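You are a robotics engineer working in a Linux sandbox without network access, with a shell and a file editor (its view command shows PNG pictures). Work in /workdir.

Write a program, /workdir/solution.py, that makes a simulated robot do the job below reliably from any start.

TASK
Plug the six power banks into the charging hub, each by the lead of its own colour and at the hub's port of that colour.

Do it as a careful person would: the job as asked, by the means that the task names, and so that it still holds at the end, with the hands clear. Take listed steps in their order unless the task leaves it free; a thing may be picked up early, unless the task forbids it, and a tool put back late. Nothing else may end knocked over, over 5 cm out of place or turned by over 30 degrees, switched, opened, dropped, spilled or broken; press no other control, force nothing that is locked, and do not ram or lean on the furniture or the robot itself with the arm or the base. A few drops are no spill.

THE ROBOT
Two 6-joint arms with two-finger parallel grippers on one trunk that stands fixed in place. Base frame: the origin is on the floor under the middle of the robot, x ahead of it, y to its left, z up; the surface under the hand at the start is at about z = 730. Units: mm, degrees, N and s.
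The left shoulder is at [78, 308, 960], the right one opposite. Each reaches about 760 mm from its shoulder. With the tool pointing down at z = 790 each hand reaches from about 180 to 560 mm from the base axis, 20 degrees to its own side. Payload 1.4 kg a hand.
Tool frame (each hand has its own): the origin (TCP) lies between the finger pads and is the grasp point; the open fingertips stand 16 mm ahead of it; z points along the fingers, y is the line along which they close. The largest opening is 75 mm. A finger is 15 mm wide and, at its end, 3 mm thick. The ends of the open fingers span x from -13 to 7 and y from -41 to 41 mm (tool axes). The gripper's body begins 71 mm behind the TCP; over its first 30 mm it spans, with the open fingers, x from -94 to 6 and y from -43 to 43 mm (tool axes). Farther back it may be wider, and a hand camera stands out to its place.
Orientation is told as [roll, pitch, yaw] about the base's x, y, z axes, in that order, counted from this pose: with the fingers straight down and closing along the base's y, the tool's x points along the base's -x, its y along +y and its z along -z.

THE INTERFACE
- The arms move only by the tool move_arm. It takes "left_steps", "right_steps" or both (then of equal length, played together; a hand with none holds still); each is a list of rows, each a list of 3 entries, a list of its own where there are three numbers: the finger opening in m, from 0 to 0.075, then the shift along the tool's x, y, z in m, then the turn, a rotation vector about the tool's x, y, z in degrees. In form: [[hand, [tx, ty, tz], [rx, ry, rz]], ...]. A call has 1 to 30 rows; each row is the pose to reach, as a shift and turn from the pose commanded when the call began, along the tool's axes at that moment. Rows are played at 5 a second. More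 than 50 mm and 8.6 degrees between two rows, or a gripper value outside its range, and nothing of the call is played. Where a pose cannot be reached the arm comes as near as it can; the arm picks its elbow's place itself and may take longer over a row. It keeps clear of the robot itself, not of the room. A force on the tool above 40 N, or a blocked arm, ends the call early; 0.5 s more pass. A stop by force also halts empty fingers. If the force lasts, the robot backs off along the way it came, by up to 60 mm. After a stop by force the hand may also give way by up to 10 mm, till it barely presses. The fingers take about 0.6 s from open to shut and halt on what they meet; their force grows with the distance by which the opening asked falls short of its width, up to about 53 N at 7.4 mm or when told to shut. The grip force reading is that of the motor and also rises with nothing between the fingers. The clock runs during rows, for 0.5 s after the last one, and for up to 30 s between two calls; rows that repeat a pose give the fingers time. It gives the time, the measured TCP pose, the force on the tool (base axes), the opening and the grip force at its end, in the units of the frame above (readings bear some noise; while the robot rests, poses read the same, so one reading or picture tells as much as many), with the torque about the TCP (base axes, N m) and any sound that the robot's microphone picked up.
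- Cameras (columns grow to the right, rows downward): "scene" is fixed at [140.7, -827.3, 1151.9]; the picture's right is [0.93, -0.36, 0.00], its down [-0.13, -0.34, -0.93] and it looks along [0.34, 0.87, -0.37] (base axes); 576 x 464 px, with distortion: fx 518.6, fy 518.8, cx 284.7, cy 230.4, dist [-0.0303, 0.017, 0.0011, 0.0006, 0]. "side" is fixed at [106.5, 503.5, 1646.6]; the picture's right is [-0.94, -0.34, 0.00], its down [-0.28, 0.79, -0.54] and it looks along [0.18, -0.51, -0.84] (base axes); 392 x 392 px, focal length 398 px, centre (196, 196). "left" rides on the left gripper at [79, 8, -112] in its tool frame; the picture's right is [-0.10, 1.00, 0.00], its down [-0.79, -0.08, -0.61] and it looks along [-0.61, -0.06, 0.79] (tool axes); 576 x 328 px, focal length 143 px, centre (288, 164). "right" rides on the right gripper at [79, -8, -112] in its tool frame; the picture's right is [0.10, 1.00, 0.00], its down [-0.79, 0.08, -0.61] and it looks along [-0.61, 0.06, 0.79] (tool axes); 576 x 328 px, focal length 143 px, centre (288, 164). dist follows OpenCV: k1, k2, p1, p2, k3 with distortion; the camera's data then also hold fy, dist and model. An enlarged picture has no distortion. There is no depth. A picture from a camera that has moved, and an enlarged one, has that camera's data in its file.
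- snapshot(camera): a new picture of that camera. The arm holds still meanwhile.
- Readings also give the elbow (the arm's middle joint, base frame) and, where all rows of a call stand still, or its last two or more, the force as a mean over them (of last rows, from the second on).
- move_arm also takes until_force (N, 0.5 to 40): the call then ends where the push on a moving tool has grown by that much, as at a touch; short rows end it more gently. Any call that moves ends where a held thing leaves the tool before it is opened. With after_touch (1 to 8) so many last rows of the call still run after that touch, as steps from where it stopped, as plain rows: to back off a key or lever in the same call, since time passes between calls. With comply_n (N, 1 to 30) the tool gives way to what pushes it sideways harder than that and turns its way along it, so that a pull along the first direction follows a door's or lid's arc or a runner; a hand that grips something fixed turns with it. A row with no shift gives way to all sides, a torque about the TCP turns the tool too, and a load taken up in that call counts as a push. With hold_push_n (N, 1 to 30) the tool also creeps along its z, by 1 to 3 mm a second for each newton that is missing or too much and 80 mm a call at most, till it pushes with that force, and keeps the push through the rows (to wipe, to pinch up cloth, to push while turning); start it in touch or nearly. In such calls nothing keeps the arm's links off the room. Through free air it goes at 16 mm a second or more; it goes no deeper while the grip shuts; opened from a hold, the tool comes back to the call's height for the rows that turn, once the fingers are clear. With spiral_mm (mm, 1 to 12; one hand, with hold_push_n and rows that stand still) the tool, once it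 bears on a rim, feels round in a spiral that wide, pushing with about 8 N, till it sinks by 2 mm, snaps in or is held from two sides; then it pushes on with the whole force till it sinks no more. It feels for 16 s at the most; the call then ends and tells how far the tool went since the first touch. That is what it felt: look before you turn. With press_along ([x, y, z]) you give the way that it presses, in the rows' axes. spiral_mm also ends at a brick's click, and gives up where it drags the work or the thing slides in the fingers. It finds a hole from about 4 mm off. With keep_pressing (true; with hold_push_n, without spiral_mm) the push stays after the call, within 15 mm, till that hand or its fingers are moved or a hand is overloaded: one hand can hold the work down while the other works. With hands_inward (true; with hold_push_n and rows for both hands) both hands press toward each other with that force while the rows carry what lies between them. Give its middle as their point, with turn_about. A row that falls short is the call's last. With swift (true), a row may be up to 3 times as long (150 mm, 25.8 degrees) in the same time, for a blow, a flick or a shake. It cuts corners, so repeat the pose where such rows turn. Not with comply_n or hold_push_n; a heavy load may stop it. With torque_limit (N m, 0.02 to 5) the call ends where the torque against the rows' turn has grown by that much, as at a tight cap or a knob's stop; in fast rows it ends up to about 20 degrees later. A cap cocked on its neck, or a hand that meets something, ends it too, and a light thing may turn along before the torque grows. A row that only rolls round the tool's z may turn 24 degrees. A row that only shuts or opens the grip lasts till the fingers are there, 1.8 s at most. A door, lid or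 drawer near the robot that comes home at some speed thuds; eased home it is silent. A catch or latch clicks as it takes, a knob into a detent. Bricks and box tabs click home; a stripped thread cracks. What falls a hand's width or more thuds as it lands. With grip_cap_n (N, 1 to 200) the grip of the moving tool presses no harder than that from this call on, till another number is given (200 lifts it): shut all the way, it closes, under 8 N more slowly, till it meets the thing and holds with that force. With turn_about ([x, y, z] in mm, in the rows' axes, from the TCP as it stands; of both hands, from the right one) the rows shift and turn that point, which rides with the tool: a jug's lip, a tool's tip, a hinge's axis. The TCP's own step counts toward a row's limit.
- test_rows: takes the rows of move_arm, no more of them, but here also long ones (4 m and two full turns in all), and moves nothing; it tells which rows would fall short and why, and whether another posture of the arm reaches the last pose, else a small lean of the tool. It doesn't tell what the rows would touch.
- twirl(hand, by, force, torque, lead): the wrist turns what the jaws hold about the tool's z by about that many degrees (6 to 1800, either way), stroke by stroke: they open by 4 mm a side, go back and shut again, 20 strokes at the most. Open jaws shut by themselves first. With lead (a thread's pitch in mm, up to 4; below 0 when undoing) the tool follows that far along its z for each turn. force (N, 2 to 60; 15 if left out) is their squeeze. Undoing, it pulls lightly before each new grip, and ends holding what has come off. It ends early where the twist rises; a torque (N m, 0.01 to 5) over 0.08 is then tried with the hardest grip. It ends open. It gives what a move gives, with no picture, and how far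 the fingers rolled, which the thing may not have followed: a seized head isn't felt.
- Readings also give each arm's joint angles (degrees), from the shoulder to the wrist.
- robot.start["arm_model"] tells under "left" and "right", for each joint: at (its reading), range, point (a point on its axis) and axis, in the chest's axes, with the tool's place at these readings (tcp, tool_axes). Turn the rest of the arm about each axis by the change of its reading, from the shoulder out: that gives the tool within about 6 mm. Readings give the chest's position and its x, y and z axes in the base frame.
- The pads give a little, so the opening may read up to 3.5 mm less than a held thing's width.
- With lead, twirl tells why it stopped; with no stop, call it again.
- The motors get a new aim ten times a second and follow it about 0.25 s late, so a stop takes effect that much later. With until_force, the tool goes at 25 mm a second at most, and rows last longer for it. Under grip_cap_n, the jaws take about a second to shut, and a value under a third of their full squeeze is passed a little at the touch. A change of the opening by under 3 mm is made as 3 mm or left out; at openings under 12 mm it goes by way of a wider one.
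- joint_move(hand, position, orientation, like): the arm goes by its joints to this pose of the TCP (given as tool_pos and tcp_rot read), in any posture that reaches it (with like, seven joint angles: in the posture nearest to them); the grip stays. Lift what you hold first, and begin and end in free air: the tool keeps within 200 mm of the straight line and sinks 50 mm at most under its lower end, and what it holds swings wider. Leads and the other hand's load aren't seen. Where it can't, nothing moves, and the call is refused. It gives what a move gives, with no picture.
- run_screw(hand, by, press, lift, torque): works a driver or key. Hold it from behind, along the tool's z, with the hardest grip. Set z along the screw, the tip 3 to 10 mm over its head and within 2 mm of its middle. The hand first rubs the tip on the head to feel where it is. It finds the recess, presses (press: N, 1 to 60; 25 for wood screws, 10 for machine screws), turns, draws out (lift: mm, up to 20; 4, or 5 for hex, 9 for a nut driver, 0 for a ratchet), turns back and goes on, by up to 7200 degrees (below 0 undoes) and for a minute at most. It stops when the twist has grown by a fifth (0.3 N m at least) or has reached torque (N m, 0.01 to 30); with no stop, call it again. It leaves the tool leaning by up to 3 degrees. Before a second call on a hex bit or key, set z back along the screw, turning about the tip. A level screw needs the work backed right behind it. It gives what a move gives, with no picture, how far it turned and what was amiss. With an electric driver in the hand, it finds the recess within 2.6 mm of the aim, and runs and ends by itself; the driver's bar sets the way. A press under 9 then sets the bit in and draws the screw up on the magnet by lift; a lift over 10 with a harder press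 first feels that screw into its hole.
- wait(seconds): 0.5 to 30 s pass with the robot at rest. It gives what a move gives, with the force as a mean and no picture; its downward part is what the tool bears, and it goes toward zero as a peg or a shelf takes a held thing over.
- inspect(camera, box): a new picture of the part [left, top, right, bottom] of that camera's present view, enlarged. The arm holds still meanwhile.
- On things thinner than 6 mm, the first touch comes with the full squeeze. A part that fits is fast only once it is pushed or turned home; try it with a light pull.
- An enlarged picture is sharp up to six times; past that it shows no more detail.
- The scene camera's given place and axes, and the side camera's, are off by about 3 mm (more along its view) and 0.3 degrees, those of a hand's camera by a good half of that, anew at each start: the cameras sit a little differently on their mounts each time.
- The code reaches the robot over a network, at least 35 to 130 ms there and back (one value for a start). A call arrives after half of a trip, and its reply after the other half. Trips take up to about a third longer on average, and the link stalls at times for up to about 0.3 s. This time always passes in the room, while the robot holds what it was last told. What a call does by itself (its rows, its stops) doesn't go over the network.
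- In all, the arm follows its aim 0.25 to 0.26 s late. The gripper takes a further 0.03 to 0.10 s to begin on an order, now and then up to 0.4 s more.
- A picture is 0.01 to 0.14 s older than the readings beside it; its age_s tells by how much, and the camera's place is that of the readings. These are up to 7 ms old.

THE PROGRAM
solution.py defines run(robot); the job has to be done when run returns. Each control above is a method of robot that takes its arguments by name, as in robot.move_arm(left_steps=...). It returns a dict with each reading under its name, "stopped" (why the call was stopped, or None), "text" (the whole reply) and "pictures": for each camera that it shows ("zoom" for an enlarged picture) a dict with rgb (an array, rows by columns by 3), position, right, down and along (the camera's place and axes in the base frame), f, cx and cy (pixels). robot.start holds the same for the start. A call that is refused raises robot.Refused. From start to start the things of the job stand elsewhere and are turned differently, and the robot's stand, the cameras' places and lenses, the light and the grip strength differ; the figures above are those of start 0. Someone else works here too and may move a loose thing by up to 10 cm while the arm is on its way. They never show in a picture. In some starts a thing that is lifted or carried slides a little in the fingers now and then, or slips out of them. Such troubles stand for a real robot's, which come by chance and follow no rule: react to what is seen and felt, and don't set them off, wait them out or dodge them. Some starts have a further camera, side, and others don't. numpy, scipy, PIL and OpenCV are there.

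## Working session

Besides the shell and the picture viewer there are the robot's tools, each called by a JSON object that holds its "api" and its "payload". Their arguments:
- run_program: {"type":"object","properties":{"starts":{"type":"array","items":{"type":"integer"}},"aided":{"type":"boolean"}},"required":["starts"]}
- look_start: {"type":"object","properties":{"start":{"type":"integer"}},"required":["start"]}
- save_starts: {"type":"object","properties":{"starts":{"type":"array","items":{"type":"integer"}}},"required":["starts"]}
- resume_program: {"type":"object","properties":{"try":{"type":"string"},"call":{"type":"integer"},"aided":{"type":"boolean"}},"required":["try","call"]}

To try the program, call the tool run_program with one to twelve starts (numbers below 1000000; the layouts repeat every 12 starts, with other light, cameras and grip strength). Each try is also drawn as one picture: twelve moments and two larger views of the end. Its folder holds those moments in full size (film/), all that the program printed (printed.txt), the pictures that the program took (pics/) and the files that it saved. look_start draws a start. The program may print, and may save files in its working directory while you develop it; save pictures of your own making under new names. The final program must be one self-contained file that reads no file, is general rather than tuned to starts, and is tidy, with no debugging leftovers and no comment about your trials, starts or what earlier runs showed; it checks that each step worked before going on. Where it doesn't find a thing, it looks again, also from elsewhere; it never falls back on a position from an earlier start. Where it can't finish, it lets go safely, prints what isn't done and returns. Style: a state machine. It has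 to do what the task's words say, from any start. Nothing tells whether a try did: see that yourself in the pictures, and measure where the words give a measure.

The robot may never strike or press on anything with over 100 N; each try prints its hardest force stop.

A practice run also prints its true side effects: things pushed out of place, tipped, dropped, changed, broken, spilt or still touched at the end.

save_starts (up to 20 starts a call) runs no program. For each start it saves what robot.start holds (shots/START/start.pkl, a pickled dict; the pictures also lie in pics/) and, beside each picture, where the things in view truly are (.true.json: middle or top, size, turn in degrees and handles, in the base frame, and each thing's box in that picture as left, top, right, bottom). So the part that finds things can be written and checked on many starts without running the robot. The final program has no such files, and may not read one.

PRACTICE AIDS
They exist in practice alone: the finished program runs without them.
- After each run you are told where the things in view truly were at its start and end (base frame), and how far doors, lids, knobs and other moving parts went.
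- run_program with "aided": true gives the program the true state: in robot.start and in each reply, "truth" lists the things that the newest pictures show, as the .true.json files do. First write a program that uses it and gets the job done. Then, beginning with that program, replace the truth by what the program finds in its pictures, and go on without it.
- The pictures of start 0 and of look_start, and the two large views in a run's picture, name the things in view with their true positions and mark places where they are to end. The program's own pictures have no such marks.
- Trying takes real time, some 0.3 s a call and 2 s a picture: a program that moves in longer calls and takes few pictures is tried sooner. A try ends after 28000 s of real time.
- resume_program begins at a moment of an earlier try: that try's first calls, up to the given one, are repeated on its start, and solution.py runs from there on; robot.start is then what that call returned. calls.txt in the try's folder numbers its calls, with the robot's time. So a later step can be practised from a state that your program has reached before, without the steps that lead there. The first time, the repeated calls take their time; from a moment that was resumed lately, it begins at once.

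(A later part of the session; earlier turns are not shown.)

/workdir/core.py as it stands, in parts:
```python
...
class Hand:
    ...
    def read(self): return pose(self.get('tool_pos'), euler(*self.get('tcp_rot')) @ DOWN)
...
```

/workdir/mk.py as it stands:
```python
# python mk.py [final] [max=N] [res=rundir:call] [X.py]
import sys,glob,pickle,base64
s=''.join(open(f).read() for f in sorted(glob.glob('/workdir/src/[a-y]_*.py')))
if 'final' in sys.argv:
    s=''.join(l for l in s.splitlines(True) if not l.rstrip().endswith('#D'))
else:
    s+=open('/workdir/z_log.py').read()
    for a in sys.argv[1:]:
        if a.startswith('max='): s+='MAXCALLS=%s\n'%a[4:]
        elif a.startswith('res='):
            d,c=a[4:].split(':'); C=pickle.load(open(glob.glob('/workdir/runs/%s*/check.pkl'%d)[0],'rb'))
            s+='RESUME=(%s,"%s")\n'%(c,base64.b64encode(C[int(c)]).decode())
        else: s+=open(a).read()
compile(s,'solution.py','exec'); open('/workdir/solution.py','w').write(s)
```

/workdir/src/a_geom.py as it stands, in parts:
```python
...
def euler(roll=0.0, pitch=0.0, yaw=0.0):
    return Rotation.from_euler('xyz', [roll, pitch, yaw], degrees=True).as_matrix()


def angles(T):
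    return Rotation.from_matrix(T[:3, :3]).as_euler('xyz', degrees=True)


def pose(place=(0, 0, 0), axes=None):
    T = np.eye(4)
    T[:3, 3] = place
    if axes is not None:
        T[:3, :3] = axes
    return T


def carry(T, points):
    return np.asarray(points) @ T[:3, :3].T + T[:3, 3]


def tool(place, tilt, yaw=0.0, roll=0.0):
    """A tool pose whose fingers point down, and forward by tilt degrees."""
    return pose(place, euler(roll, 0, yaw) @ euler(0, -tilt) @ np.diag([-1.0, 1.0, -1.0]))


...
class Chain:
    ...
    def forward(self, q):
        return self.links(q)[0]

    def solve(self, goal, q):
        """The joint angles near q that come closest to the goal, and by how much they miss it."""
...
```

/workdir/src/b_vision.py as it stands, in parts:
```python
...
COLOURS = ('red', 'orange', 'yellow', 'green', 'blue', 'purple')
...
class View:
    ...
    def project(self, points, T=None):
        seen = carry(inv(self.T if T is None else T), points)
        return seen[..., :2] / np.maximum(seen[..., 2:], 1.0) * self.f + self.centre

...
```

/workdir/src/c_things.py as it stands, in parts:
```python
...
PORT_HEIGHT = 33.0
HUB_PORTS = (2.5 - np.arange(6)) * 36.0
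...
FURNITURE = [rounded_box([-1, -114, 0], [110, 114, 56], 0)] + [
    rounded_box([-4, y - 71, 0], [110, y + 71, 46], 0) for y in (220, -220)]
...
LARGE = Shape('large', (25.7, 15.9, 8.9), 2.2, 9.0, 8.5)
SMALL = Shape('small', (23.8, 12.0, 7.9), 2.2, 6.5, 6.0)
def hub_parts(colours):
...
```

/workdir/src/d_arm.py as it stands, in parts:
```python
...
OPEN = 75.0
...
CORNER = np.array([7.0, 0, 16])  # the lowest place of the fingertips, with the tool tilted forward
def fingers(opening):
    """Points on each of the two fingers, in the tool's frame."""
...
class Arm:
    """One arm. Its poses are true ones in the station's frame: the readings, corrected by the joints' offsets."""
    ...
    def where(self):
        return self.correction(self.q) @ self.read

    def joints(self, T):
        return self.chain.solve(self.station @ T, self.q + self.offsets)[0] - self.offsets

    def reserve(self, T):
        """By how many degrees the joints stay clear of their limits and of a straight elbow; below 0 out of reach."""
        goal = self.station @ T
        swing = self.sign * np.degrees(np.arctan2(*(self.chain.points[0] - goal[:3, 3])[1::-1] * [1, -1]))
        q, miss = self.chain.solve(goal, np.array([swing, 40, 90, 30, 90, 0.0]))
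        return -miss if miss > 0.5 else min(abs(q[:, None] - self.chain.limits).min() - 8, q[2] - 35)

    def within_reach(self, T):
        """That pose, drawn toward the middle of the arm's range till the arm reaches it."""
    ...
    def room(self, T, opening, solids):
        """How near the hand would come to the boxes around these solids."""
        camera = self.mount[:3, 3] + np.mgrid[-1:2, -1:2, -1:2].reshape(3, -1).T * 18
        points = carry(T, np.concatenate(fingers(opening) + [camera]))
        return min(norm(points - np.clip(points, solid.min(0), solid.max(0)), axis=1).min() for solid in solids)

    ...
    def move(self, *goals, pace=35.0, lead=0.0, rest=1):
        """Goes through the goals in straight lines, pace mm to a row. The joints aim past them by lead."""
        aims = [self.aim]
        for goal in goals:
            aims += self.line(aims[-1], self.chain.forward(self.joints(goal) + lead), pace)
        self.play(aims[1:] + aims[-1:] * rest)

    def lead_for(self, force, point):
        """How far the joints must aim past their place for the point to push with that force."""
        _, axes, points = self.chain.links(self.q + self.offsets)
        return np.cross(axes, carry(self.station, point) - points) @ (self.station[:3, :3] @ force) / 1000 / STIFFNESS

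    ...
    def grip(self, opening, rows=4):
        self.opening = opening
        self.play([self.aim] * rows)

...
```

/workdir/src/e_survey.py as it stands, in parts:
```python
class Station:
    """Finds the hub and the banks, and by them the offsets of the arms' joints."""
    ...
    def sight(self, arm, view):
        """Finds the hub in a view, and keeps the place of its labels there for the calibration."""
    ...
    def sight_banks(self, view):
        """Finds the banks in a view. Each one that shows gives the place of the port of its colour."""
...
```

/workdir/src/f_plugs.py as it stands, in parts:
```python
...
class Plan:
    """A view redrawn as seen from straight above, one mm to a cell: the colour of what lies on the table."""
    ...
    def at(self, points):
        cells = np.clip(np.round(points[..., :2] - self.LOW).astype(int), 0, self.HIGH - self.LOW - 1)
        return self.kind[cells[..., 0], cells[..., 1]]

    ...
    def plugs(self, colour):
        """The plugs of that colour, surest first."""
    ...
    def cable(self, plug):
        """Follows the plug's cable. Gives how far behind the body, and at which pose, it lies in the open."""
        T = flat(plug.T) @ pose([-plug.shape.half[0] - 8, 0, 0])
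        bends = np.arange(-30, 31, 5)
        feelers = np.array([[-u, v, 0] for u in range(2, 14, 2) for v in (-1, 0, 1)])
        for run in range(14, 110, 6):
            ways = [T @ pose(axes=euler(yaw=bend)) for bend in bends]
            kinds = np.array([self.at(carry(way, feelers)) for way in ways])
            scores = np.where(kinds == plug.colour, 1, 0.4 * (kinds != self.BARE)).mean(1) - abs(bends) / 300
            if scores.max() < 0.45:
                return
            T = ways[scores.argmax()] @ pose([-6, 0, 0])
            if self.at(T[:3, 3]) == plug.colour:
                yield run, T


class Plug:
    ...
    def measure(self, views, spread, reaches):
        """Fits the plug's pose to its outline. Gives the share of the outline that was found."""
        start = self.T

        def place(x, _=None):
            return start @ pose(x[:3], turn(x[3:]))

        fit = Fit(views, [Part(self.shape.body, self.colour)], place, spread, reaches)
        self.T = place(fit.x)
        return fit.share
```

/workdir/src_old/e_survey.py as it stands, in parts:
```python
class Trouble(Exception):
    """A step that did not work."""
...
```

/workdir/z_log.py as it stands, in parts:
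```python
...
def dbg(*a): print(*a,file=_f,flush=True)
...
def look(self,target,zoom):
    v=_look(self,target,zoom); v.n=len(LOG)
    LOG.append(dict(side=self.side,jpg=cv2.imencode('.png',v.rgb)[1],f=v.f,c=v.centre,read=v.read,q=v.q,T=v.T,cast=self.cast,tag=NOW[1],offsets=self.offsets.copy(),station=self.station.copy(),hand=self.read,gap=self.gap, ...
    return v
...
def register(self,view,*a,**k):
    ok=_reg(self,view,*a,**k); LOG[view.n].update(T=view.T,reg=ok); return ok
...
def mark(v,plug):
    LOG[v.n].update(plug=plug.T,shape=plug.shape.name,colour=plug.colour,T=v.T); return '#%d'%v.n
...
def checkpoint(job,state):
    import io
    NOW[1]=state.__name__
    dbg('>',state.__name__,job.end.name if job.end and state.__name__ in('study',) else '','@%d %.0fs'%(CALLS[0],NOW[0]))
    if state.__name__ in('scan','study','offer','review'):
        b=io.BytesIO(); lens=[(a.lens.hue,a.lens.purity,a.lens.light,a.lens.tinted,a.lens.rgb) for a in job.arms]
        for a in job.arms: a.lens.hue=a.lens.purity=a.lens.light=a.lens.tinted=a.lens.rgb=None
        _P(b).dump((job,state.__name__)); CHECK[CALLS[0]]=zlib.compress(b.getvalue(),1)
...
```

```bash
cd /workdir && cat > src/g_grasp.py <<'E'


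# ---------------------------------------------------------------- ways to take hold

def flat(T):
    """That pose, laid level on the table."""
    return pose([*T[:2, 3], 0], euler(yaw=angles(T)[2]))


def cells(T, along, across, step=1.0):
    """The cells of a rectangle in a level frame: their own two coordinates, and their places."""
    u, v = np.mgrid[along[0]:along[1] + step / 2:step, across[0]:across[1] + step / 2:step]
    return u, v, carry(T, np.stack([u, v, 0 * u], -1))


class Grasp:
    """A way to take a plug. Its spot is where the fingertips shut, in the level frame of the plug.

    They come down sweep mm ahead of it and go back from there, which shoves other cables off the plug.
    Only a firm grasp, on the back of the body, is good for plugging in. The others serve to shift the plug.
    """

    def __init__(self, plug, spot=None, on_cable=False, play=14.0, sweep=0.0, level=0.0):
        self.plug, self.on_cable, self.sweep, self.level = plug, on_cable, sweep, level
        self.firm = spot is None
        self.spot = pose([5 - plug.shape.half[0], 0, 0]) if self.firm else spot
        self.width, self.tilt = (4.0, 12.0) if on_cable else (2 * plug.shape.half[1], 30.0)
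        self.opening = self.width + play

    def frame(self, T=None):
        return pose([0, 0, self.level]) @ flat(self.plug.T if T is None else T) @ self.spot

    def tool_pose(self, height, ahead=0.0, T=None):
        """The tool's pose for this grasp, on the plug as it lies or at the pose T."""
        return self.frame(T) @ tool([ahead, 0, height], self.tilt) @ pose(-CORNER)

    def clutter(self, colours):
        """How much the fingers would come down on cables of these colours."""
        half = self.opening / 2
        u, v, places = cells(self.frame() @ pose([self.sweep, 0, 0]), (-3, 16), (-half - 4, half + 4))
        kinds = self.plug.plan.at(places)
        over = abs(v) < self.width / 2 + 3
        beside = np.interp(abs(v), [half, half + 4.5], [1, 0.1]) * np.interp(u, [8, 16], [1, 0.3])
        return (np.where(over, kinds != self.plug.colour, beside) * np.isin(kinds, colours)).sum() / 10

    def cost(self, colours=range(len(COLOURS))):
        kind = 0 if self.firm else 4 + self.on_cable * norm(self.spot[:3, 3]) / 25
        return kind + self.sweep / 25 + (14 - self.opening + self.width) / 12 + self.clutter(colours)

    def snag(self):
        """How far the plug must be drawn back to come out from under other cables."""
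        tip, half = self.plug.shape.tip[0], self.plug.shape.half[1]
        u, _, places = cells(flat(self.plug.T), (self.spot[0, 3] + self.sweep + 4, tip + 12), (-half, half))
        kinds = self.plug.plan.at(places)
        crossing = u[(kinds >= 0) & (kinds != self.plug.colour)]
        return tip + 15 - crossing.min() if len(crossing) > 8 else 0.0


def grasps(plug):
    """The ways to take a plug that lies on the table."""
    length, about = plug.shape.half[0], pose(axes=euler(yaw=180))
    ways = []
    for play in (14, 9):
        ways += [Grasp(plug, play=play, sweep=sweep) for sweep in range(0, 41, 5)]
        ways += [Grasp(plug, pose([along, 0, 0]) @ about, play=play) for along in (length - 6, 9 - length)]
        ways += [Grasp(plug, inv(flat(plug.T)) @ spot @ facing, True, play)
                 for spot in plug.plan.cable(plug) for facing in (pose(), about)]
    return ways
E
python - <<'E'
p='/workdir/src/f_plugs.py'; s=open(p).read()
s=s.replace('''Gives how far behind the body, and at which pose, it lies in the open."""''','''Gives the poses along it at which it shows."""''').replace("for run in range(14, 110, 6):","for _ in range(15):").replace("yield run, T","yield T")
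s=s.replace("flat(plug.T) @ pose([-plug.shape.half[0] - 8, 0, 0])","flat(plug.T) @ pose([-plug.shape.half[0] - 14, 0, 0])")
s=s.replace('''        self.T = place(fit.x)
        return fit.share
''','''        self.T = place(fit.x)
        return fit.share
''')
open(p,'w').write(s)
E
cat > /workdir/src/h_job.py <<'E'


# ---------------------------------------------------------------- the job

CARRY_HEIGHT = 60.0
MOST_SETBACKS = 8
MOST_SHIFTS = 8


class End:
    """One end of a lead, with the port that it belongs in. plug is where it was last seen loose."""

    def __init__(self, colour, shape, port):
        self.colour, self.shape, self.port = colour, shape, np.array([0, port, PORT_HEIGHT])
        self.name = f'{COLOURS[colour]} {shape.name} plug'
        self.plug = self.partner = None
        self.seated = False
        self.setbacks = self.shifts = self.misgrips = 0

    def at_port(self, depth):
        """The plug's pose in line with its port, with its tip that far in."""
        return pose(self.port + [depth, 0, 0] - self.shape.tip)

    def port_grasp(self, depth):
        return Grasp(Plug(self.colour, self.shape, self.at_port(depth)), play=11, level=PORT_HEIGHT - self.shape.half[2])

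    def depth_in(self, view):
        """How far the plug is in its port, by where a view from above shows the back of its body; None if it doesn't."""
        length, width, height = self.shape.half
        u, v, places = cells(self.at_port(self.shape.seated) @ pose([-length, 0, 0.8 - height]),
                             (-11, 10), (-width - 4, width + 4), 0.25)
        own = cv2.remap(view.kind, view.project(places).astype(np.float32), None, cv2.INTER_NEAREST, borderValue=-1) == self.colour
        wide = own.sum(1) * 0.25 > width + 3.3
        if wide.sum() < 10:
            return None
        back = wide.argmax()
        middle = np.median(v[back:back + 16][own[back:back + 16]])
        return self.shape.seated + u[back, 0] if back and abs(middle) < 3 else None


class Job:
    """The state machine. Each state is a method that does one step, checks it and returns the next state."""

    def __init__(self, robot):
        self.robot = robot
        self.arms = [Arm(robot, side) for side in ('left', 'right')]
        self.station = Station(self.arms)
        self.ends, self.plans = [], []
        self.arm = self.end = self.grasp = self.held = self.drop = self.lead = None
        self.setbacks = self.tries = 0

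    def run(self, state=None):
        state = state or self.survey
        while state:
            checkpoint(self, state)  #D
            try:
                state = state()
            except (Trouble, self.robot.Refused) as trouble:
                print(f'{self.end.name if self.end else state.__name__}: {trouble}')
                dbg('TROUBLE', trouble)  #D
                self.setbacks += 1
                if self.end:
                    self.end.setbacks += 1
                state = self.recover if self.setbacks < 60 else None
        for end in self.ends:
            if not end.seated:
                print(f'Not done: the {end.name} is not in its port.')

    # ---- helpers

    def park(self, arm):
        arm.opening = OPEN
        arm.move(inv(arm.station) @ tool([330, arm.sign * 400, 930], 10), pace=45, rest=0)

    def use(self, arm):
        """Makes this the working arm, with the other one out of its way."""
        for other in self.arms:
            if other is not arm and self.arm is not arm:
                self.park(other)
        self.arm = arm
        return arm

    def nearer_arm(self, y):
        """The arm on whose side that place lies. Near the middle, the working arm will do."""
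        side = carry(self.arms[0].station, [0, y, 0])[1]
        return self.arm if self.arm and self.arm.sign * side > -100 else self.arms[int(side < 0)]

    def open_ends(self):
        return [end for end in self.ends if not end.seated and end.setbacks < MOST_SETBACKS]

    def solids(self):
        return FURNITURE + [carry(end.at_port(end.shape.seated), end.shape.bounds) for end in self.ends if end.seated]

    def look_down(self, place):
        """Goes to a standpoint over the table, and gives the plan of what shows from there."""
        arm = self.use(self.nearer_arm(place[1]))
        arm.offsets, arm.opening = arm.usual_offsets, OPEN
        arm.move(arm.within_reach(tool(place, -3)), pace=45)
        view = arm.look(arm.where()[:3, 3] * [1, 1, 0] - [10, 0, 0], 2)
        arm.register(view, self.station.parts)
        self.plans = [Plan(view, self.solids())] + self.plans[:8]
        return self.plans[0]

    def can_serve(self, arm, end):
        return arm.reserve(end.port_grasp(end.shape.seated).tool_pose(0)) >= 0

    def can_take(self, arm, grasp, T=None):
        return (arm.room(grasp.tool_pose(0, grasp.sweep, T), grasp.opening, self.solids()) > 3
                and min(arm.reserve(grasp.tool_pose(height, grasp.sweep, T)) for height in (0, CARRY_HEIGHT)) >= 0)

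    def free_place(self, servers):
        """A level pose for the plug on a clear part of the table, where a serving arm can take it again."""
        end, grasp, plug = self.end, self.grasp, self.end.plug
        if end.shifts >= MOST_SHIFTS:
            raise Trouble('it does not come to lie well')
        kind = np.full_like(self.plans[0].kind, Plan.UNSEEN)
        for plan in self.plans[::-1]:
            kind = np.where(plan.kind == Plan.UNSEEN, kind, plan.kind)
        taken = np.where(kind == Plan.UNSEEN, 0.1, (kind >= 0) & (kind != end.colour)).astype(np.float32)
        clutter = cv2.blur(taken, (45, 49)) + cv2.blur(taken, (21, 35))
        x, y = np.mgrid[-216:-64:8, -280:281:8].reshape(2, -1)
        far = np.hypot(x - plug.T[0, 3], y - plug.T[1, 3])
        other = end.partner.port if end.partner.seated or not end.partner.plug else end.partner.plug.T[:3, 3]
        apart = np.hypot(x - other[0], y - other[1])
        cost = (20 * clutter[x - Plan.LOW[0], y - Plan.LOW[1]] + abs(y - end.port[1]) / 300 + abs(x + 120) / 150
                + np.maximum(apart - 260, 0) / 20 + 3 * (apart < 40) + 3 * (far < 30) + grasp.on_cable * far / 80)
        for share in (0, 0.3, 0.6):
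            for i in np.argsort(cost)[:600:3]:
                place = pose([x[i], y[i], 0], euler(yaw=share * angles(plug.T)[2]))
                if self.can_take(self.arm, grasp, place) and (share or any(self.can_take(arm, Grasp(plug), place) for arm in servers)):
                    return place
        raise Trouble('there is no place to lay it')

    def check_grip(self):
        if self.arm.gap < 1.5:
            raise Trouble('it is no longer in the fingers')

    def measure_held(self, doubt):
        """Finds how the plug sits in the fingers. Where it isn't as expected, other seats are tried too."""
        arm, end = self.arm, self.end
        self.check_grip()
        expected = arm.where() @ self.held
        view = arm.look(expected[:3, 3], 6)
        best = Plug(end.colour, end.shape, expected)
        best.trust = best.measure([view], doubt * np.array([1, 1, 1, 1.5, 2, 1.5]), (2 * doubt, 1.5, 1, 0.6, 0.4))
        if best.trust < 0.45:
            dbg('  held first %.2f' % best.trust)  #D
            for pitch, rise in np.ndindex(5, 3):
                plug = Plug(end.colour, end.shape, expected @ pose([0, 0, 4 * (rise - 1)], euler(pitch=9 * (pitch - 2))))
                plug.trust = plug.measure([view], [4, 1, 3, 2, 6, 2], (3, 2, 1, 0.6, 0.4)) - 0.03
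                best = max(best, plug, key=lambda each: each.trust)
        change = inv(expected) @ best.T  #D
        dbg('  held %.2f' % best.trust, change[:3, 3], angles(change), 'gap', arm.gap, 'corner', carry(inv(best.T) @ arm.where(), CORNER) + end.shape.half * [1, 0, 1], mark(view, best))  #D
        if best.trust < 0.3:
            raise Trouble('it does not show in the fingers as it should')
        self.held = inv(arm.where()) @ best.T

    def tip_offset(self):
        """Looks at the port, and gives where the held plug's tip is from its mouth."""
        arm = self.arm
        self.check_grip()
        view = arm.look(self.end.port - [0, 0, 5], 3)
        if not arm.register(view, self.station.parts, (2, 1, 0.6)):
            raise Trouble('its port does not show')
        offset = carry(arm.where() @ self.held, self.end.shape.tip) - self.end.port
        dbg('  tip', offset, mark(view, Plug(self.end.colour, self.end.shape, arm.where() @ self.held)))  #D
        return offset

    def joints_at(self, depth):
        """The joint angles that put the held plug in line with its port, with its tip that far in."""
        return self.arm.joints(self.end.at_port(depth) @ inv(self.held))

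    def press(self, depth, force):
        """Aims the tip at that depth, and lets a force along the port rise and fall again."""
        q, lead = self.joints_at(depth) + self.lead, self.arm.lead_for([force, 0, 0], self.end.port)
        self.arm.play([self.arm.chain.forward(q + lead * share)
                       for share in (0.15, 0.3, 0.45, 0.6, 0.7, 0.8, 0.9, 1, 1, 1, 0.8, 0.6, 0.4, 0.2, 0.1, 0.1)])

    # ---- states

    def survey(self):
        """Finds the hub, calibrates both arms by it, and finds the banks."""
        station = self.station
        for y, x in ((-20, 400), (-140, 400), (80, 400), (-80, 330), (40, 330), (-260, 380)):
            if station.hub_colours is None:
                arm = self.use(self.arms[1])
                arm.move(arm.within_reach(inv(arm.station) @ tool([x, y, 900], 30)))
                station.sight(arm, arm.look(carry(inv(arm.station), [x + 140, y, 750]), 1.6))
        if station.hub_colours is None:
            raise Trouble('the hub does not show')
        higher = 15 * self.setbacks
        for arm in self.arms[::-1]:
            self.use(arm)
            seen = 0
            for x, y, z, tilt, yaw in ((-70, 60, 120, 35, 0), (-90, 20, 90, 40, 15), (-90, 200, 130, 25, -20)):
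                arm.move(arm.within_reach(tool([x, arm.sign * y, z + higher], tilt, arm.sign * yaw)))
                seen += station.sight(arm, arm.look([0, 0, 25], 2))
            if seen < 2:
                raise Trouble(f'the hub does not show from the {arm.side}')
            for y in (200, 240):
                arm.move(arm.within_reach(tool([-90, arm.sign * y, 130 + higher], 30)))
                view = arm.look([0, arm.sign * 160, 30], 2)
                arm.register(view, hub_parts(station.hub_colours))
                station.sight_banks(view)
                if sum(arm.sign * port > 0 for port in station.bank_ports.values()) == 3:
                    break
        if len(station.bank_ports) < len(COLOURS):
            raise Trouble('not all banks show')
        for port, colour in zip(HUB_PORTS, station.hub_colours):
            pair = End(colour, LARGE, port), End(colour, SMALL, station.bank_ports[colour])
            pair[0].partner, pair[1].partner = pair[::-1]
            self.ends += pair
        return self.scan

    def scan(self):
        """Looks over the table for the loose plugs, and from more standpoints while one is missing."""
        self.end, loose, side = None, self.open_ends(), self.arm.sign
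        for end in loose:
            end.plug = None
        standpoints = ([(-120, y, 170) for y in (200, 50, -200, -50)] + [(-210, y, 150) for y in (-250, -100, 50, 200)]
                       + [(-70, y, 130) for y in (290, 140, 0, -140, -290)])
        for x, y, z in standpoints:
            if all(end.plug for end in loose):
                break
            plan = self.look_down([x, side * y, z])
            for colour in {end.colour for end in loose}:
                for plug in plan.plugs(colour):
                    for end in loose:
                        if (end.colour, end.shape) == (colour, plug.shape) and (not end.plug or plug.trust > end.plug.trust):
                            end.plug = plug
        for end in loose:
            end.setbacks += end.plug is None
        return self.choose

    def choose(self):
        """Picks the plug to go on with: one that no loose lead lies against, and whose lead will bury few plugs."""
        found = [end for end in self.open_ends() if end.plug]
        if not found:
            return self.review
        loose = [end.colour for end in found]
        trouble = {end: min(grasp.cost(loose) for grasp in grasps(end.plug)) + 3 * end.setbacks for end in found}

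        def cost(end):
            a, b = end.port[1], end.partner.port[1]
            bow = np.array([[-90 - 80 * np.sin(t), a + (b - a) * t / np.pi] for t in np.linspace(0, np.pi, 20)]
                           + [[x, y] for x in range(-90, -20, 15) for y in (a, b)])
            buried = sum(norm(bow - other.plug.T[:2, 3], axis=1).min() < 22 for other in found if other.colour != end.colour)
            travel = norm(end.plug.T[:2, 3] - end.port[:2])
            return trouble[end] + 0.5 * trouble.get(end.partner, 0) + buried + travel / 100 - 10 * end.partner.seated

        dbg('choose', ' '.join('%s%s(%d,%d,%d):%.1f/%.1f' % (COLOURS[e.colour][0], e.shape.name[0].upper(), *e.plug.T[:2, 3], angles(e.plug.T)[2], trouble[e], cost(e)) for e in found))  #D
        self.end = min(found, key=cost)
        return self.study

    def study(self):
        """Looks closely at the plug, and settles which arm takes it, how, and where to."""
        end = self.end
        for _ in range(3):
            x, y = end.plug.T[:2, 3]
            plan = self.look_down([min(x + 50, -30), y, 130])
            end.plug = next((plug for plug in plan.plugs(end.colour) if plug.shape is end.shape), end.plug)
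            if norm(end.plug.T[:2, 3] - [x, y]) < 50:
                break
        view = self.arm.look(end.plug.T[:3, 3] - 25 * end.plug.T[:3, 0], 3.5)
        near = [plug for plug in Plan(view, self.solids()).plugs(end.colour) if plug.shape is end.shape]
        if not near:
            dbg('  lost', mark(view, end.plug))  #D
            raise Trouble('it is not where it was seen')
        end.plug = near[0]
        dbg('  study', end.plug.T[:3, 3], angles(end.plug.T), '%.2f' % end.plug.trust, mark(view, end.plug))  #D
        arms = sorted(self.arms, key=lambda arm: (not self.can_serve(arm, end), arm is not self.arm))
        servers = [arm for arm in arms if self.can_serve(arm, end)]
        chance = np.random.default_rng(self.setbacks)
        ways = sorted(grasps(end.plug), key=lambda grasp: grasp.cost() + end.misgrips * (1.5 * grasp.firm + chance.random()))
        for grasp in ways:
            for arm in arms:
                if self.can_take(arm, grasp):
                    self.grasp = grasp
                    self.use(arm)
                    self.drop = None if grasp.firm and arm in servers else self.free_place(servers)
                    dbg('  grasp', arm.side, 'firm' if grasp.firm else (grasp.spot[:2, 3], angles(grasp.spot)[2].round()), 'play %d sweep %d cost %.1f first %.1f snag %d' % (grasp.opening - grasp.width + .1, grasp.sweep, grasp.cost(), ways[0].cost(), grasp.snag()), '' if self.drop is None else 'drop %s %d' % (self.drop[:2, 3], angles(self.drop)[2]))  #D
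                    return self.hover
        raise Trouble('no hand can get at it')

    def hover(self):
        """Brings the open fingers over the plug, and measures its place from there."""
        arm, grasp, plug = self.arm, self.grasp, self.grasp.plug
        arm.offsets, arm.opening = arm.usual_offsets, grasp.opening
        arm.move(grasp.tool_pose(90, grasp.sweep), grasp.tool_pose(48, grasp.sweep))
        arm.register(arm.look(carry(arm.where(), [0, 0, 30]), 2), self.station.parts)
        view = arm.look(plug.T[:3, 3], 5)
        before = plug.T  #D
        share = plug.measure([view], [3, 3, 1, 3, 2, 4], (5, 3, 1.5, 1, 0.6))
        dbg('  hover %.2f' % share, plug.T[:3, 3] - before[:3, 3], plug.T[2, 3].round(1), angles(plug.T), mark(view, plug))  #D
        if share < 0.3:
            raise Trouble('it is not where it was seen')
        return self.take

    def take(self):
        """Lowers the fingers round the plug, makes sure that it is still there, and shuts them."""
        arm, grasp, plug = self.arm, self.grasp, self.grasp.plug
        self.end.misgrips += 1
        lead, above = np.zeros(6), grasp.tool_pose(12, grasp.sweep)
        for attempt in range(4):
            arm.move(*[grasp.tool_pose(28, grasp.sweep)] * (attempt > 0), above, lead=lead, pace=8)
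            lead = lead + 0.8 * (arm.joints(above) - arm.q)
            error = carry(inv(grasp.frame()) @ arm.where(), CORNER) - [grasp.sweep, 0, 12]
            dbg('  err', error)  #D
            if (abs(error[:2]) < [3, (grasp.opening - grasp.width) / 6]).all():
                break
        if grasp.sweep:
            arm.move(grasp.tool_pose(0, grasp.sweep), grasp.tool_pose(0, -1), lead=lead, pace=5, rest=0)
        low = 0 if grasp.level else -7 if grasp.on_cable else -3
        arm.move(grasp.tool_pose(low), lead=lead, pace=4)
        for attempt in range(0 if grasp.on_cable else 3):
            view = arm.look(plug.T[:3, 3], 6)
            before = plug.T  #D
            share = plug.measure([view], [3, 2, 0.5, 2, 1, 4], (4, 3, 1.5, 1, 0.6))
            error = carry(inv(grasp.frame()) @ arm.where(), CORNER)
            dbg('  down %.2f' % share, plug.T[:3, 3] - before[:3, 3], 'corner', error, mark(view, plug))  #D
            if share < 0.25:
                raise Trouble('it is not where it was seen')
            if abs(error[0]) < 3:
                break
            arm.move(grasp.tool_pose(4, -error[0] / 2), grasp.tool_pose(low, -error[0] / 2), lead=lead, pace=4)
        arm.grip(0)
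        dbg('  gap', arm.gap, carry(inv(grasp.frame()) @ arm.where(), CORNER))  #D
        if not -2.8 < arm.gap - grasp.width < 0.6:
            arm.look(plug.T[:3, 3], 4)  #D
            raise Trouble(f'the fingers shut to {arm.gap:.0f} mm on it')
        self.end.misgrips = 0
        self.held = inv(grasp.tool_pose(0)) @ pose(plug.T[:3, 3], euler(0, *angles(plug.T)[1:]))
        self.held[[0, 2], 3] = (inv(arm.where()) @ plug.T)[[0, 2], 3]
        if grasp.level:
            self.lead, self.tries = arm.chain.solve(arm.aim, arm.q)[0] - arm.q, 0
            self.measure_held(2)
            return self.push
        return self.lift

    def lift(self):
        """Draws the plug out from under other cables, and raises it."""
        arm, grasp = self.arm, self.grasp
        back = pose(-grasp.snag() * flat(grasp.plug.T)[:3, 0])
        if grasp.snag():
            arm.move(back @ grasp.tool_pose(4), pace=10, rest=0)
        arm.move(back @ grasp.tool_pose(CARRY_HEIGHT), pace=15)
        self.check_grip()
        if self.drop is not None:
            return self.shift
        self.measure_held(2)
        return self.offer

    def shift(self):
        """Lays the plug on its free place."""
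        arm, grasp, end = self.arm, self.grasp, self.end
        grasp.plug.T = self.drop
        arm.move(grasp.tool_pose(CARRY_HEIGHT), pace=25, rest=0)
        self.check_grip()
        arm.move(grasp.tool_pose(15), pace=15, rest=0)
        arm.move(grasp.tool_pose(-2), pace=6)
        arm.grip(grasp.width + 14)
        arm.move(grasp.tool_pose(90), rest=0)
        end.shifts += 1
        return self.study

    def offer(self):
        """Brings the plug in front of its port."""
        arm, end = self.arm, self.end
        arm.move(pose([0, 0, CARRY_HEIGHT - PORT_HEIGHT]) @ end.at_port(-45) @ inv(self.held), pace=25, rest=0)
        self.check_grip()
        arm.move(pose([0, 0, 5]) @ end.at_port(-25) @ inv(self.held), pace=10)
        if not arm.register(arm.look(end.port, 2.2), self.station.parts):
            raise Trouble('its port does not show')
        self.measure_held(1.2)
        self.lead, self.tries = np.zeros(6), 0
        return self.align

    def align(self):
        """Touches the port with the tip again and again, each time aiming off by the last error."""
        arm, end = self.arm, self.end
        aside = np.array([(0, 0, 0), (0, 0, 0), (0, 0, 0.9), (0, 0, -0.9), (0, -0.9, 0), (0, 0.9, 0)][self.tries])
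        for touch in range(0 if self.tries else -1, 9):
            depths = (-12, -12, -10, -8, -6, -4) + ((-2, 0, 2, 2) if touch >= 0 else (-4,))
            sway = np.eye(6)[0] * np.sign(self.joints_at(-12) - self.joints_at(0)) * 0.7
            press = arm.lead_for([1, 0, 0], end.port)
            arm.play([arm.chain.forward(self.joints_at(depth) + self.lead + press * (depth > 0) + sway * np.clip(-depth / 4 - 2, 0, 1))
                      for depth in depths])
            error = self.tip_offset() - aside
            if touch < 0:
                self.lead = self.joints_at(-4) - arm.q
                continue
            if abs(error[0]) > 4.5:
                raise Trouble('something is in the way of its port')
            ray = end.port - (arm.where() @ arm.mount)[:3, 3]
            nearer = -ray / ray[0] * (error[0] - 0.3) * (0.9 if touch < 1 else 0.4)
            self.held = inv(arm.where()) @ pose(nearer) @ arm.where() @ self.held
            error += nearer
            if abs(error[1:]).max() < 0.8 + 0.07 * touch:
                dbg('  go', error)  #D
                return self.push
            self.lead = self.lead + 0.6 * (arm.joints(pose(-error * [0, 1, 1]) @ arm.where()) - arm.q)
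        raise Trouble('it does not come in line with its port')

    def push(self):
        """Pushes the plug home, harder each time as long as it is going in."""
        arm, end = self.arm, self.end
        for force in (22, 26, 30):
            self.press(2, force)
            snapped, depth = arm.snapped, self.tip_offset()[0]
            dbg('  F', force)  #D
            if snapped and depth > end.shape.seated - 3:
                return self.release
            if depth < 2:
                break
        self.measure_held(1.2)
        depth = self.tip_offset()[0]
        if depth > end.shape.seated - 1.5:
            return self.release
        if depth > 2:
            self.press(-6, -14)
        self.tries += 1
        if self.tries > 5:
            raise Trouble('it does not go into its port')
        return self.align

    def release(self):
        """Takes the load off the plug in its port, and lets go of it."""
        arm, end = self.arm, self.end
        depth = carry(arm.where() @ self.held, end.shape.tip)[0]
        arm.move(end.at_port(depth) @ inv(self.held), lead=self.lead, rest=1)
        arm.grip(2 * end.shape.half[1] + 10)
        arm.move(pose([0, 0, 25]) @ arm.where(), pose([-10, 0, 70]) @ arm.where(), pace=18, rest=0)
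        end.seated = True
        if end.partner not in self.open_ends() or not end.partner.plug:
            return self.scan
        self.end = end.partner
        return self.study

    def review(self):
        """Looks at every port from two sides, and goes back to a plug that is not home."""
        self.end, depths = None, {end: [] for end in self.ends}
        for y in self.arm.sign * np.array([265, 175, 65, 0, -65, -175, -265]):
            self.look_down([-30, y, 130])
            view = self.arm.look([-25, y, PORT_HEIGHT], 3)
            for end in self.ends:
                if abs(end.port[1] - y) < 95:
                    depths[end].append(end.depth_in(view))
        dbg('review', [(COLOURS[e.colour][0] + e.shape.name[0].upper(), [d and round(float(d - e.shape.seated), 1) for d in depths[e]]) for e in self.ends])  #D
        for end, seen in depths.items():
            seen = [depth for depth in seen if depth is not None]
            end.seated = len(seen) >= 2 and np.mean(seen) > end.shape.seated - 2.2
        for end in self.open_ends():
            end.setbacks += 1
            seen = [depth for depth in depths[end] if depth is not None]
            if len(seen) >= 2:
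                self.end, self.grasp = end, end.port_grasp(np.mean(seen))
                self.use(max(self.arms, key=lambda arm: arm.reserve(self.grasp.tool_pose(0))))
                return self.hover
        return self.scan if self.open_ends() else self.finish

    def recover(self):
        """Lays down what the hand holds, and gets clear."""
        arm = self.arm
        holding, arm.opening = arm.opening == 0 and arm.gap > 1.5, arm.opening
        if holding and not arm.stopped and carry(arm.where(), CORNER)[2] > 8:
            x, y, _ = carry(arm.where(), CORNER)
            arm.move(pose([min(-90 - x, 0), 0, 0]) @ arm.where(), pace=10)
            arm.move(pose([0, 0, -carry(arm.where(), CORNER)[2]]) @ arm.where(), pace=10)
        arm.grip(min(arm.gap + 12, OPEN))
        arm.move(pose([0, 0, max(110 - arm.where()[2, 3], 0)]) @ arm.where(), pace=20, rest=0)
        return self.scan if self.ends else self.survey

    def finish(self):
        for arm in self.arms:
            self.park(arm)


def run(robot):
    Job(robot).run()
E
cd /workdir && sed -i "s/    dbg('>',state.__name__,job.end.name if job.end and state.__name__ in('study',) else '','@%d %.0fs'%(CALLS\[0\],NOW\[0\]))/    if state.__name__ in('scan','study','offer','review','finish'): dbg('>',state.__name__,job.end.name if job.end and state.__name__ in('study',) else '','@%d %.0fs'%(CALLS[0],NOW[0]))/" z_log.py && sed -i "/dbg('bank'/d" src/e_survey.py && python mk.py max=900
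```

```text
(no output)
```

{"api": "run_program", "payload": {"starts": [0,1,2,3]}}

```text
start 0: the program ran to its end; ended at 1233 s after 901 calls; force stops 1, the hardest at 59 N; side effects: none; picture: runs/020_start0/film.png
truly, at the start (base frame, mm): orange lead middle [355.0, 100.0, 732.0]; orange large plug middle [474.0, 134.0, 734.0], turned -64.0 degrees; orange small plug middle [455.0, 173.0, 734.0], turned -64.0 degrees; red lead middle [349.0, 65.0, 732.0]; red large plug middle [472.0, 85.0, 734.0], turned -91.0 degrees; red small plug middle [471.0, 41.0, 734.0], turned -91.0 degrees; blue lead middle [361.0, 6.0, 732.0]; blue large plug middle [473.0, -48.0, 734.0], turned -105.0 degrees; blue small plug middle [484.0, -5.0, 734.0], turned -105.0 degrees; yellow lead middle [329.0, -140.0, 732.0]; yellow large plug middle [453.0, -140.0, 734.0], turned -100.0 degrees; yellow small plug middle [445.0, -183.0, 734.0], turned -100.0 degrees; purple lead middle [292.0, -216.0, 732.0]; purple large plug middle [400.0, -277.0, 734.0], turned -109.0 degrees; purple small plug middle [414.0, -236.0, 734.0], turned -109.0 degrees; green lead middle [317.0, -361.0, 732.0]
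truly, at the end (base frame, mm): orange lead middle [447.0, -190.0, 762.0]; orange large plug middle [517.0, -190.0, 764.0], turned -90.0 degrees; orange small plug middle [517.0, -319.0, 764.0], turned -92.0 degrees; red lead middle [374.0, -100.0, 735.0]; red large plug middle [452.0, -82.0, 746.0], turned -94.0 degrees; red small plug middle [471.0, -1.0, 734.0], turned -40.0 degrees; blue lead middle [436.0, -141.0, 748.0]; blue large plug middle [517.0, -46.0, 764.0], turned -90.0 degrees; blue small plug middle [517.0, -274.0, 764.0], turned -93.0 degrees; yellow lead middle [432.0, -54.0, 748.0]; yellow large plug middle [517.0, -154.0, 764.0], turned -90.0 degrees; yellow small plug middle [516.0, 74.0, 764.0], turned -89.0 degrees; purple lead middle [414.0, -132.0, 753.0]; purple large plug middle [517.0, -118.0, 764.0], turned -90.0 degrees; purple small plug middle [408.0, -252.0, 737.0], turned -149.0 degrees; green lead middle [447.0, -13.0, 756.0]
red small plug: the left arm was stopped: stopped in row 2 (left hand): the held thing left the tool; the commanded pose is now the measured one
blue small plug: the right arm was stopped: stopped in row 11 (right hand): the arm was blocked; the commanded pose is now the measured one
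blue small plug: the right arm was stopped: stopped in row 11 (right hand): the arm was blocked; the commanded pose is now the measured one
yellow large plug: it does not come in line with its port
purple small plug: its port does not show
red large plug: it does not come in line with its port
yellow large plug: the right arm was stopped: stopped in row 12 (right hand): the arm was blocked; the commanded pose is now the measured one
purple small plug: it is not where it was seen
purple small plug: its port does not show
purple small plug: the right arm was stopped: stopped in row 5 (right hand): the force on the tool passed its limit at 59 N (the readings are from after the stop); the commanded pose is now the measured one
purple small plug: its port does not show
red large plug: something is in the way of its port

start 1: the program ran to its end; ended at 1143 s after 901 calls; force stops 2, the hardest at 54 N; side effects: none; picture: runs/020_start1/film.png
truly, at the start (base frame, mm): orange lead middle [297.0, 267.0, 733.0]; orange large plug middle [415.0, 303.0, 734.0], turned -70.0 degrees; orange small plug middle [397.0, 340.0, 734.0], turned -62.0 degrees; red lead middle [343.0, 228.0, 733.0]; red large plug middle [471.0, 245.0, 734.0], turned -92.0 degrees; red small plug middle [458.0, 201.0, 734.0], turned -86.0 degrees; blue lead middle [347.0, 136.0, 732.0]; blue large plug middle [455.0, 75.0, 734.0], turned -109.0 degrees; blue small plug middle [469.0, 117.0, 734.0], turned -109.0 degrees; yellow lead middle [372.0, 26.0, 732.0]; yellow large plug middle [495.0, 11.0, 734.0], turned -107.0 degrees; yellow small plug middle [482.0, -31.0, 734.0], turned -107.0 degrees; purple lead middle [321.0, -157.0, 732.0]; purple large plug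 middle [444.0, -140.0, 734.0], turned -72.0 degrees; purple small plug middle [430.0, -98.0, 734.0], turned -72.0 degrees; green lead middle [270.0, -236.0, 732.0]
truly, at the end (base frame, mm): orange lead middle [395.0, 99.0, 740.0]; orange large plug middle [517.0, -40.0, 764.0], turned -91.0 degrees; orange small plug middle [375.0, 301.0, 734.0], turned 13.0 degrees; red lead middle [427.0, 192.0, 743.0]; red large plug middle [453.0, 55.0, 745.0], turned -130.0 degrees; red small plug middle [517.0, 314.0, 764.0], turned -86.0 degrees; blue lead middle [435.0, -7.0, 745.0]; blue large plug middle [517.0, 103.0, 763.0], turned -87.0 degrees; blue small plug middle [518.0, -125.0, 764.0], turned -91.0 degrees; yellow lead middle [393.0, 37.0, 737.0]; yellow large plug middle [517.0, -4.0, 764.0], turned -90.0 degrees; yellow small plug middle [402.0, 179.0, 735.0], turned -39.0 degrees; purple lead middle [435.0, -92.0, 748.0]; purple large plug middle [517.0, 32.0, 763.0], turned -89.0 degrees; purple small plug middle [517.0, -215.0, 764.0], turned -91.0 degrees; green lead middle [346.0, -9.0, 734.0]
yellow small plug: the left arm was stopped: stopped in row 11 (left hand): the arm was blocked; the commanded pose is now the measured one
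yellow small plug: it does not come in line with its port
yellow small plug: something is in the way of its port
yellow small plug: the left arm was stopped: stopped in row 3 (left hand): the force on the tool passed its limit at 45 N (the readings are from after the stop); the commanded pose is now the measured one
yellow small plug: something is in the way of its port
red small plug: the left arm was stopped: stopped in row 11 (left hand): the arm was blocked; the commanded pose is now the measured one
orange small plug: it is not where it was seen
orange small plug: it is not where it was seen
orange small plug: it is not where it was seen
orange small plug: it is not where it was seen
red small plug: the left arm was stopped: stopped in row 11 (left hand): the arm was blocked; the commanded pose is now the measured one
red large plug: something is in the way of its port
green large plug: it does not come in line with its port
green large plug: it does not go into its port
green large plug: the left arm was stopped: stopped in row 5 (left hand): the force on the tool passed its limit at 54 N (the readings are from after the stop); the commanded pose is now the measured one
red large plug: it does not go into its port

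start 2: the program ran to its end; ended at 1119 s after 901 calls; force stops 1, the hardest at 42 N; side effects: none; picture: runs/020_start2/film.png
truly, at the start (base frame, mm): orange lead middle [251.0, 190.0, 732.0]; orange large plug middle [371.0, 160.0, 734.0], turned -93.0 degrees; orange small plug middle [374.0, 204.0, 734.0], turned -93.0 degrees; red lead middle [350.0, 86.0, 732.0]; red large plug middle [458.0, 147.0, 734.0], turned -71.0 degrees; red small plug middle [473.0, 106.0, 734.0], turned -71.0 degrees; blue lead middle [317.0, -45.0, 733.0]; blue large plug middle [438.0, -20.0, 735.0], turned -63.0 degrees; blue small plug middle [422.0, 23.0, 735.0], turned -70.0 degrees; yellow lead middle [381.0, -15.0, 733.0]; yellow large plug middle [504.0, 2.0, 734.0], turned -91.0 degrees; yellow small plug middle [502.0, -42.0, 734.0], turned -91.0 degrees; purple lead middle [287.0, -131.0, 733.0]; purple large plug middle [387.0, -205.0, 734.0], turned -119.0 degrees; purple small plug middle [405.0, -165.0, 734.0], turned -116.0 degrees; green lead middle [308.0, -302.0, 732.0]
truly, at the end (base frame, mm): orange lead middle [409.0, -195.0, 745.0]; orange large plug middle [517.0, -140.0, 764.0], turned -90.0 degrees; orange small plug middle [516.0, -269.0, 763.0], turned -93.0 degrees; red lead middle [391.0, -45.0, 740.0]; red large plug middle [483.0, -36.0, 737.0], turned -122.0 degrees; red small plug middle [451.0, 26.0, 736.0], turned 2.0 degrees; blue lead middle [427.0, -105.0, 742.0]; blue large plug middle [503.0, 34.0, 734.0], turned -60.0 degrees; blue small plug middle [517.0, -224.0, 764.0], turned -92.0 degrees; yellow lead middle [403.0, -74.0, 733.0]; yellow large plug middle [511.0, 3.0, 734.0], turned -46.0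 degrees; yellow small plug middle [512.0, -50.0, 734.0], turned -59.0 degrees; purple lead middle [418.0, -166.0, 738.0]; purple large plug middle [517.0, -68.0, 764.0], turned -90.0 degrees; purple small plug middle [501.0, -296.0, 734.0], turned -122.0 degrees; green lead middle [365.0, -96.0, 736.0]
purple small plug: the right arm was stopped: stopped in row 11 (right hand): the arm was blocked; the commanded pose is now the measured one
orange large plug: the right arm was stopped: stopped in row 11 (right hand): the arm was blocked; the commanded pose is now the measured one
purple small plug: its port does not show
purple small plug: something is in the way of its port
purple small plug: the right arm was stopped: stopped in row 1 (right hand): the force on the tool passed its limit at 42 N (the readings are from after the stop); the commanded pose is now the measured one
yellow large plug: it is not where it was seen
yellow small plug: the fingers shut to 1 mm on it
purple small plug: the right arm was stopped: stopped in row 12 (right hand): the arm was blocked; the commanded pose is now the measured one
green large plug: it does not come in line with its port
orange small plug: the right arm was stopped: stopped in row 10 (right hand): the arm was blocked; the commanded pose is now the measured one
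green large plug: it does not go into its port
orange small plug: it is not where it was seen
yellow large plug: the fingers shut to 0 mm on it
green large plug: its port does not show

start 3: the program ran to its end; ended at 1247 s after 901 calls; force stops 2, the hardest at 51 N; side effects: loan red lead is still touched; loan blue lead is still touched; picture: runs/020_start3/film.png
truly, at the start (base frame, mm): orange lead middle [291.0, 216.0, 732.0]; orange large plug middle [412.0, 243.0, 734.0], turned -67.0 degrees; orange small plug middle [394.0, 284.0, 734.0], turned -67.0 degrees; red lead middle [358.0, 222.0, 734.0]; red large plug middle [483.0, 196.0, 734.0], turned -129.0 degrees; red small plug middle [455.0, 162.0, 734.0], turned -129.0 degrees; blue lead middle [380.0, 39.0, 732.0]; blue large plug middle [504.0, 32.0, 734.0], turned -83.0 degrees; blue small plug middle [498.0, 76.0, 734.0], turned -83.0 degrees; yellow lead middle [373.0, -64.0, 732.0]; yellow large plug middle [486.0, -12.0, 734.0], turned -75.0 degrees; yellow small plug middle [497.0, -54.0, 734.0], turned -75.0 degrees; purple lead middle [313.0, -164.0, 734.0]; purple large plug middle [440.0, -161.0, 735.0], turned -77.0 degrees; purple small plug middle [422.0, -107.0, 734.0], turned -81.0 degrees; green lead middle [353.0, -189.0, 733.0]
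truly, at the end (base frame, mm): orange lead middle [411.0, -159.0, 746.0]; orange large plug middle [517.0, -90.0, 764.0], turned -90.0 degrees; orange small plug middle [518.0, -220.0, 764.0], turned -90.0 degrees; red lead middle [432.0, 132.0, 748.0]; red large plug middle [517.0, 18.0, 764.0], turned -90.0 degrees; red small plug middle [517.0, 265.0, 764.0], turned -89.0 degrees; blue lead middle [374.0, 16.0, 739.0]; blue large plug middle [517.0, 54.0, 764.0], turned -90.0 degrees; blue small plug middle [411.0, -96.0, 735.0], turned -105.0 degrees; yellow lead middle [391.0, -50.0, 737.0]; yellow large plug middle [517.0, -53.0, 764.0], turned -91.0 degrees; yellow small plug middle [503.0, -68.0, 734.0], turned -102.0 degrees; purple lead middle [279.0, -48.0, 735.0]; purple large plug middle [385.0, -9.0, 734.0], turned -90.0 degrees; purple small plug middle [400.0, -76.0, 735.0], turned -110.0 degrees; green lead middle [324.0, -61.0, 736.0]
blue small plug: the right arm was stopped: stopped in row 11 (right hand): the arm was blocked; the commanded pose is now the measured one
blue small plug: it is not where it was seen
blue small plug: the right arm was stopped: stopped in row 10 (right hand): the force on the tool passed its limit at 40 N (the readings are from after the stop); the commanded pose is now the measured one
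blue small plug: something is in the way of its port
red small plug: the left arm was stopped: stopped in row 11 (left hand): the arm was blocked; the commanded pose is now the measured one
yellow small plug: the fingers shut to 1 mm on it
yellow small plug: the fingers shut to 1 mm on it
yellow small plug: it is not where it was seen
green large plug: it does not go into its port
green large plug: the left arm was stopped: stopped in row 4 (left hand): the force on the tool passed its limit at 51 N (the readings are from after the stop); the commanded pose is now the measured one
yellow small plug: the fingers shut to 2 mm on it
blue small plug: it is not where it was seen
purple small plug: it is not where it was seen
purple large plug: it does not go into its port
yellow small plug: it is not where it was seen
blue small plug: the fingers shut to 1 mm on it
green large plug: it is no longer in the fingers
```

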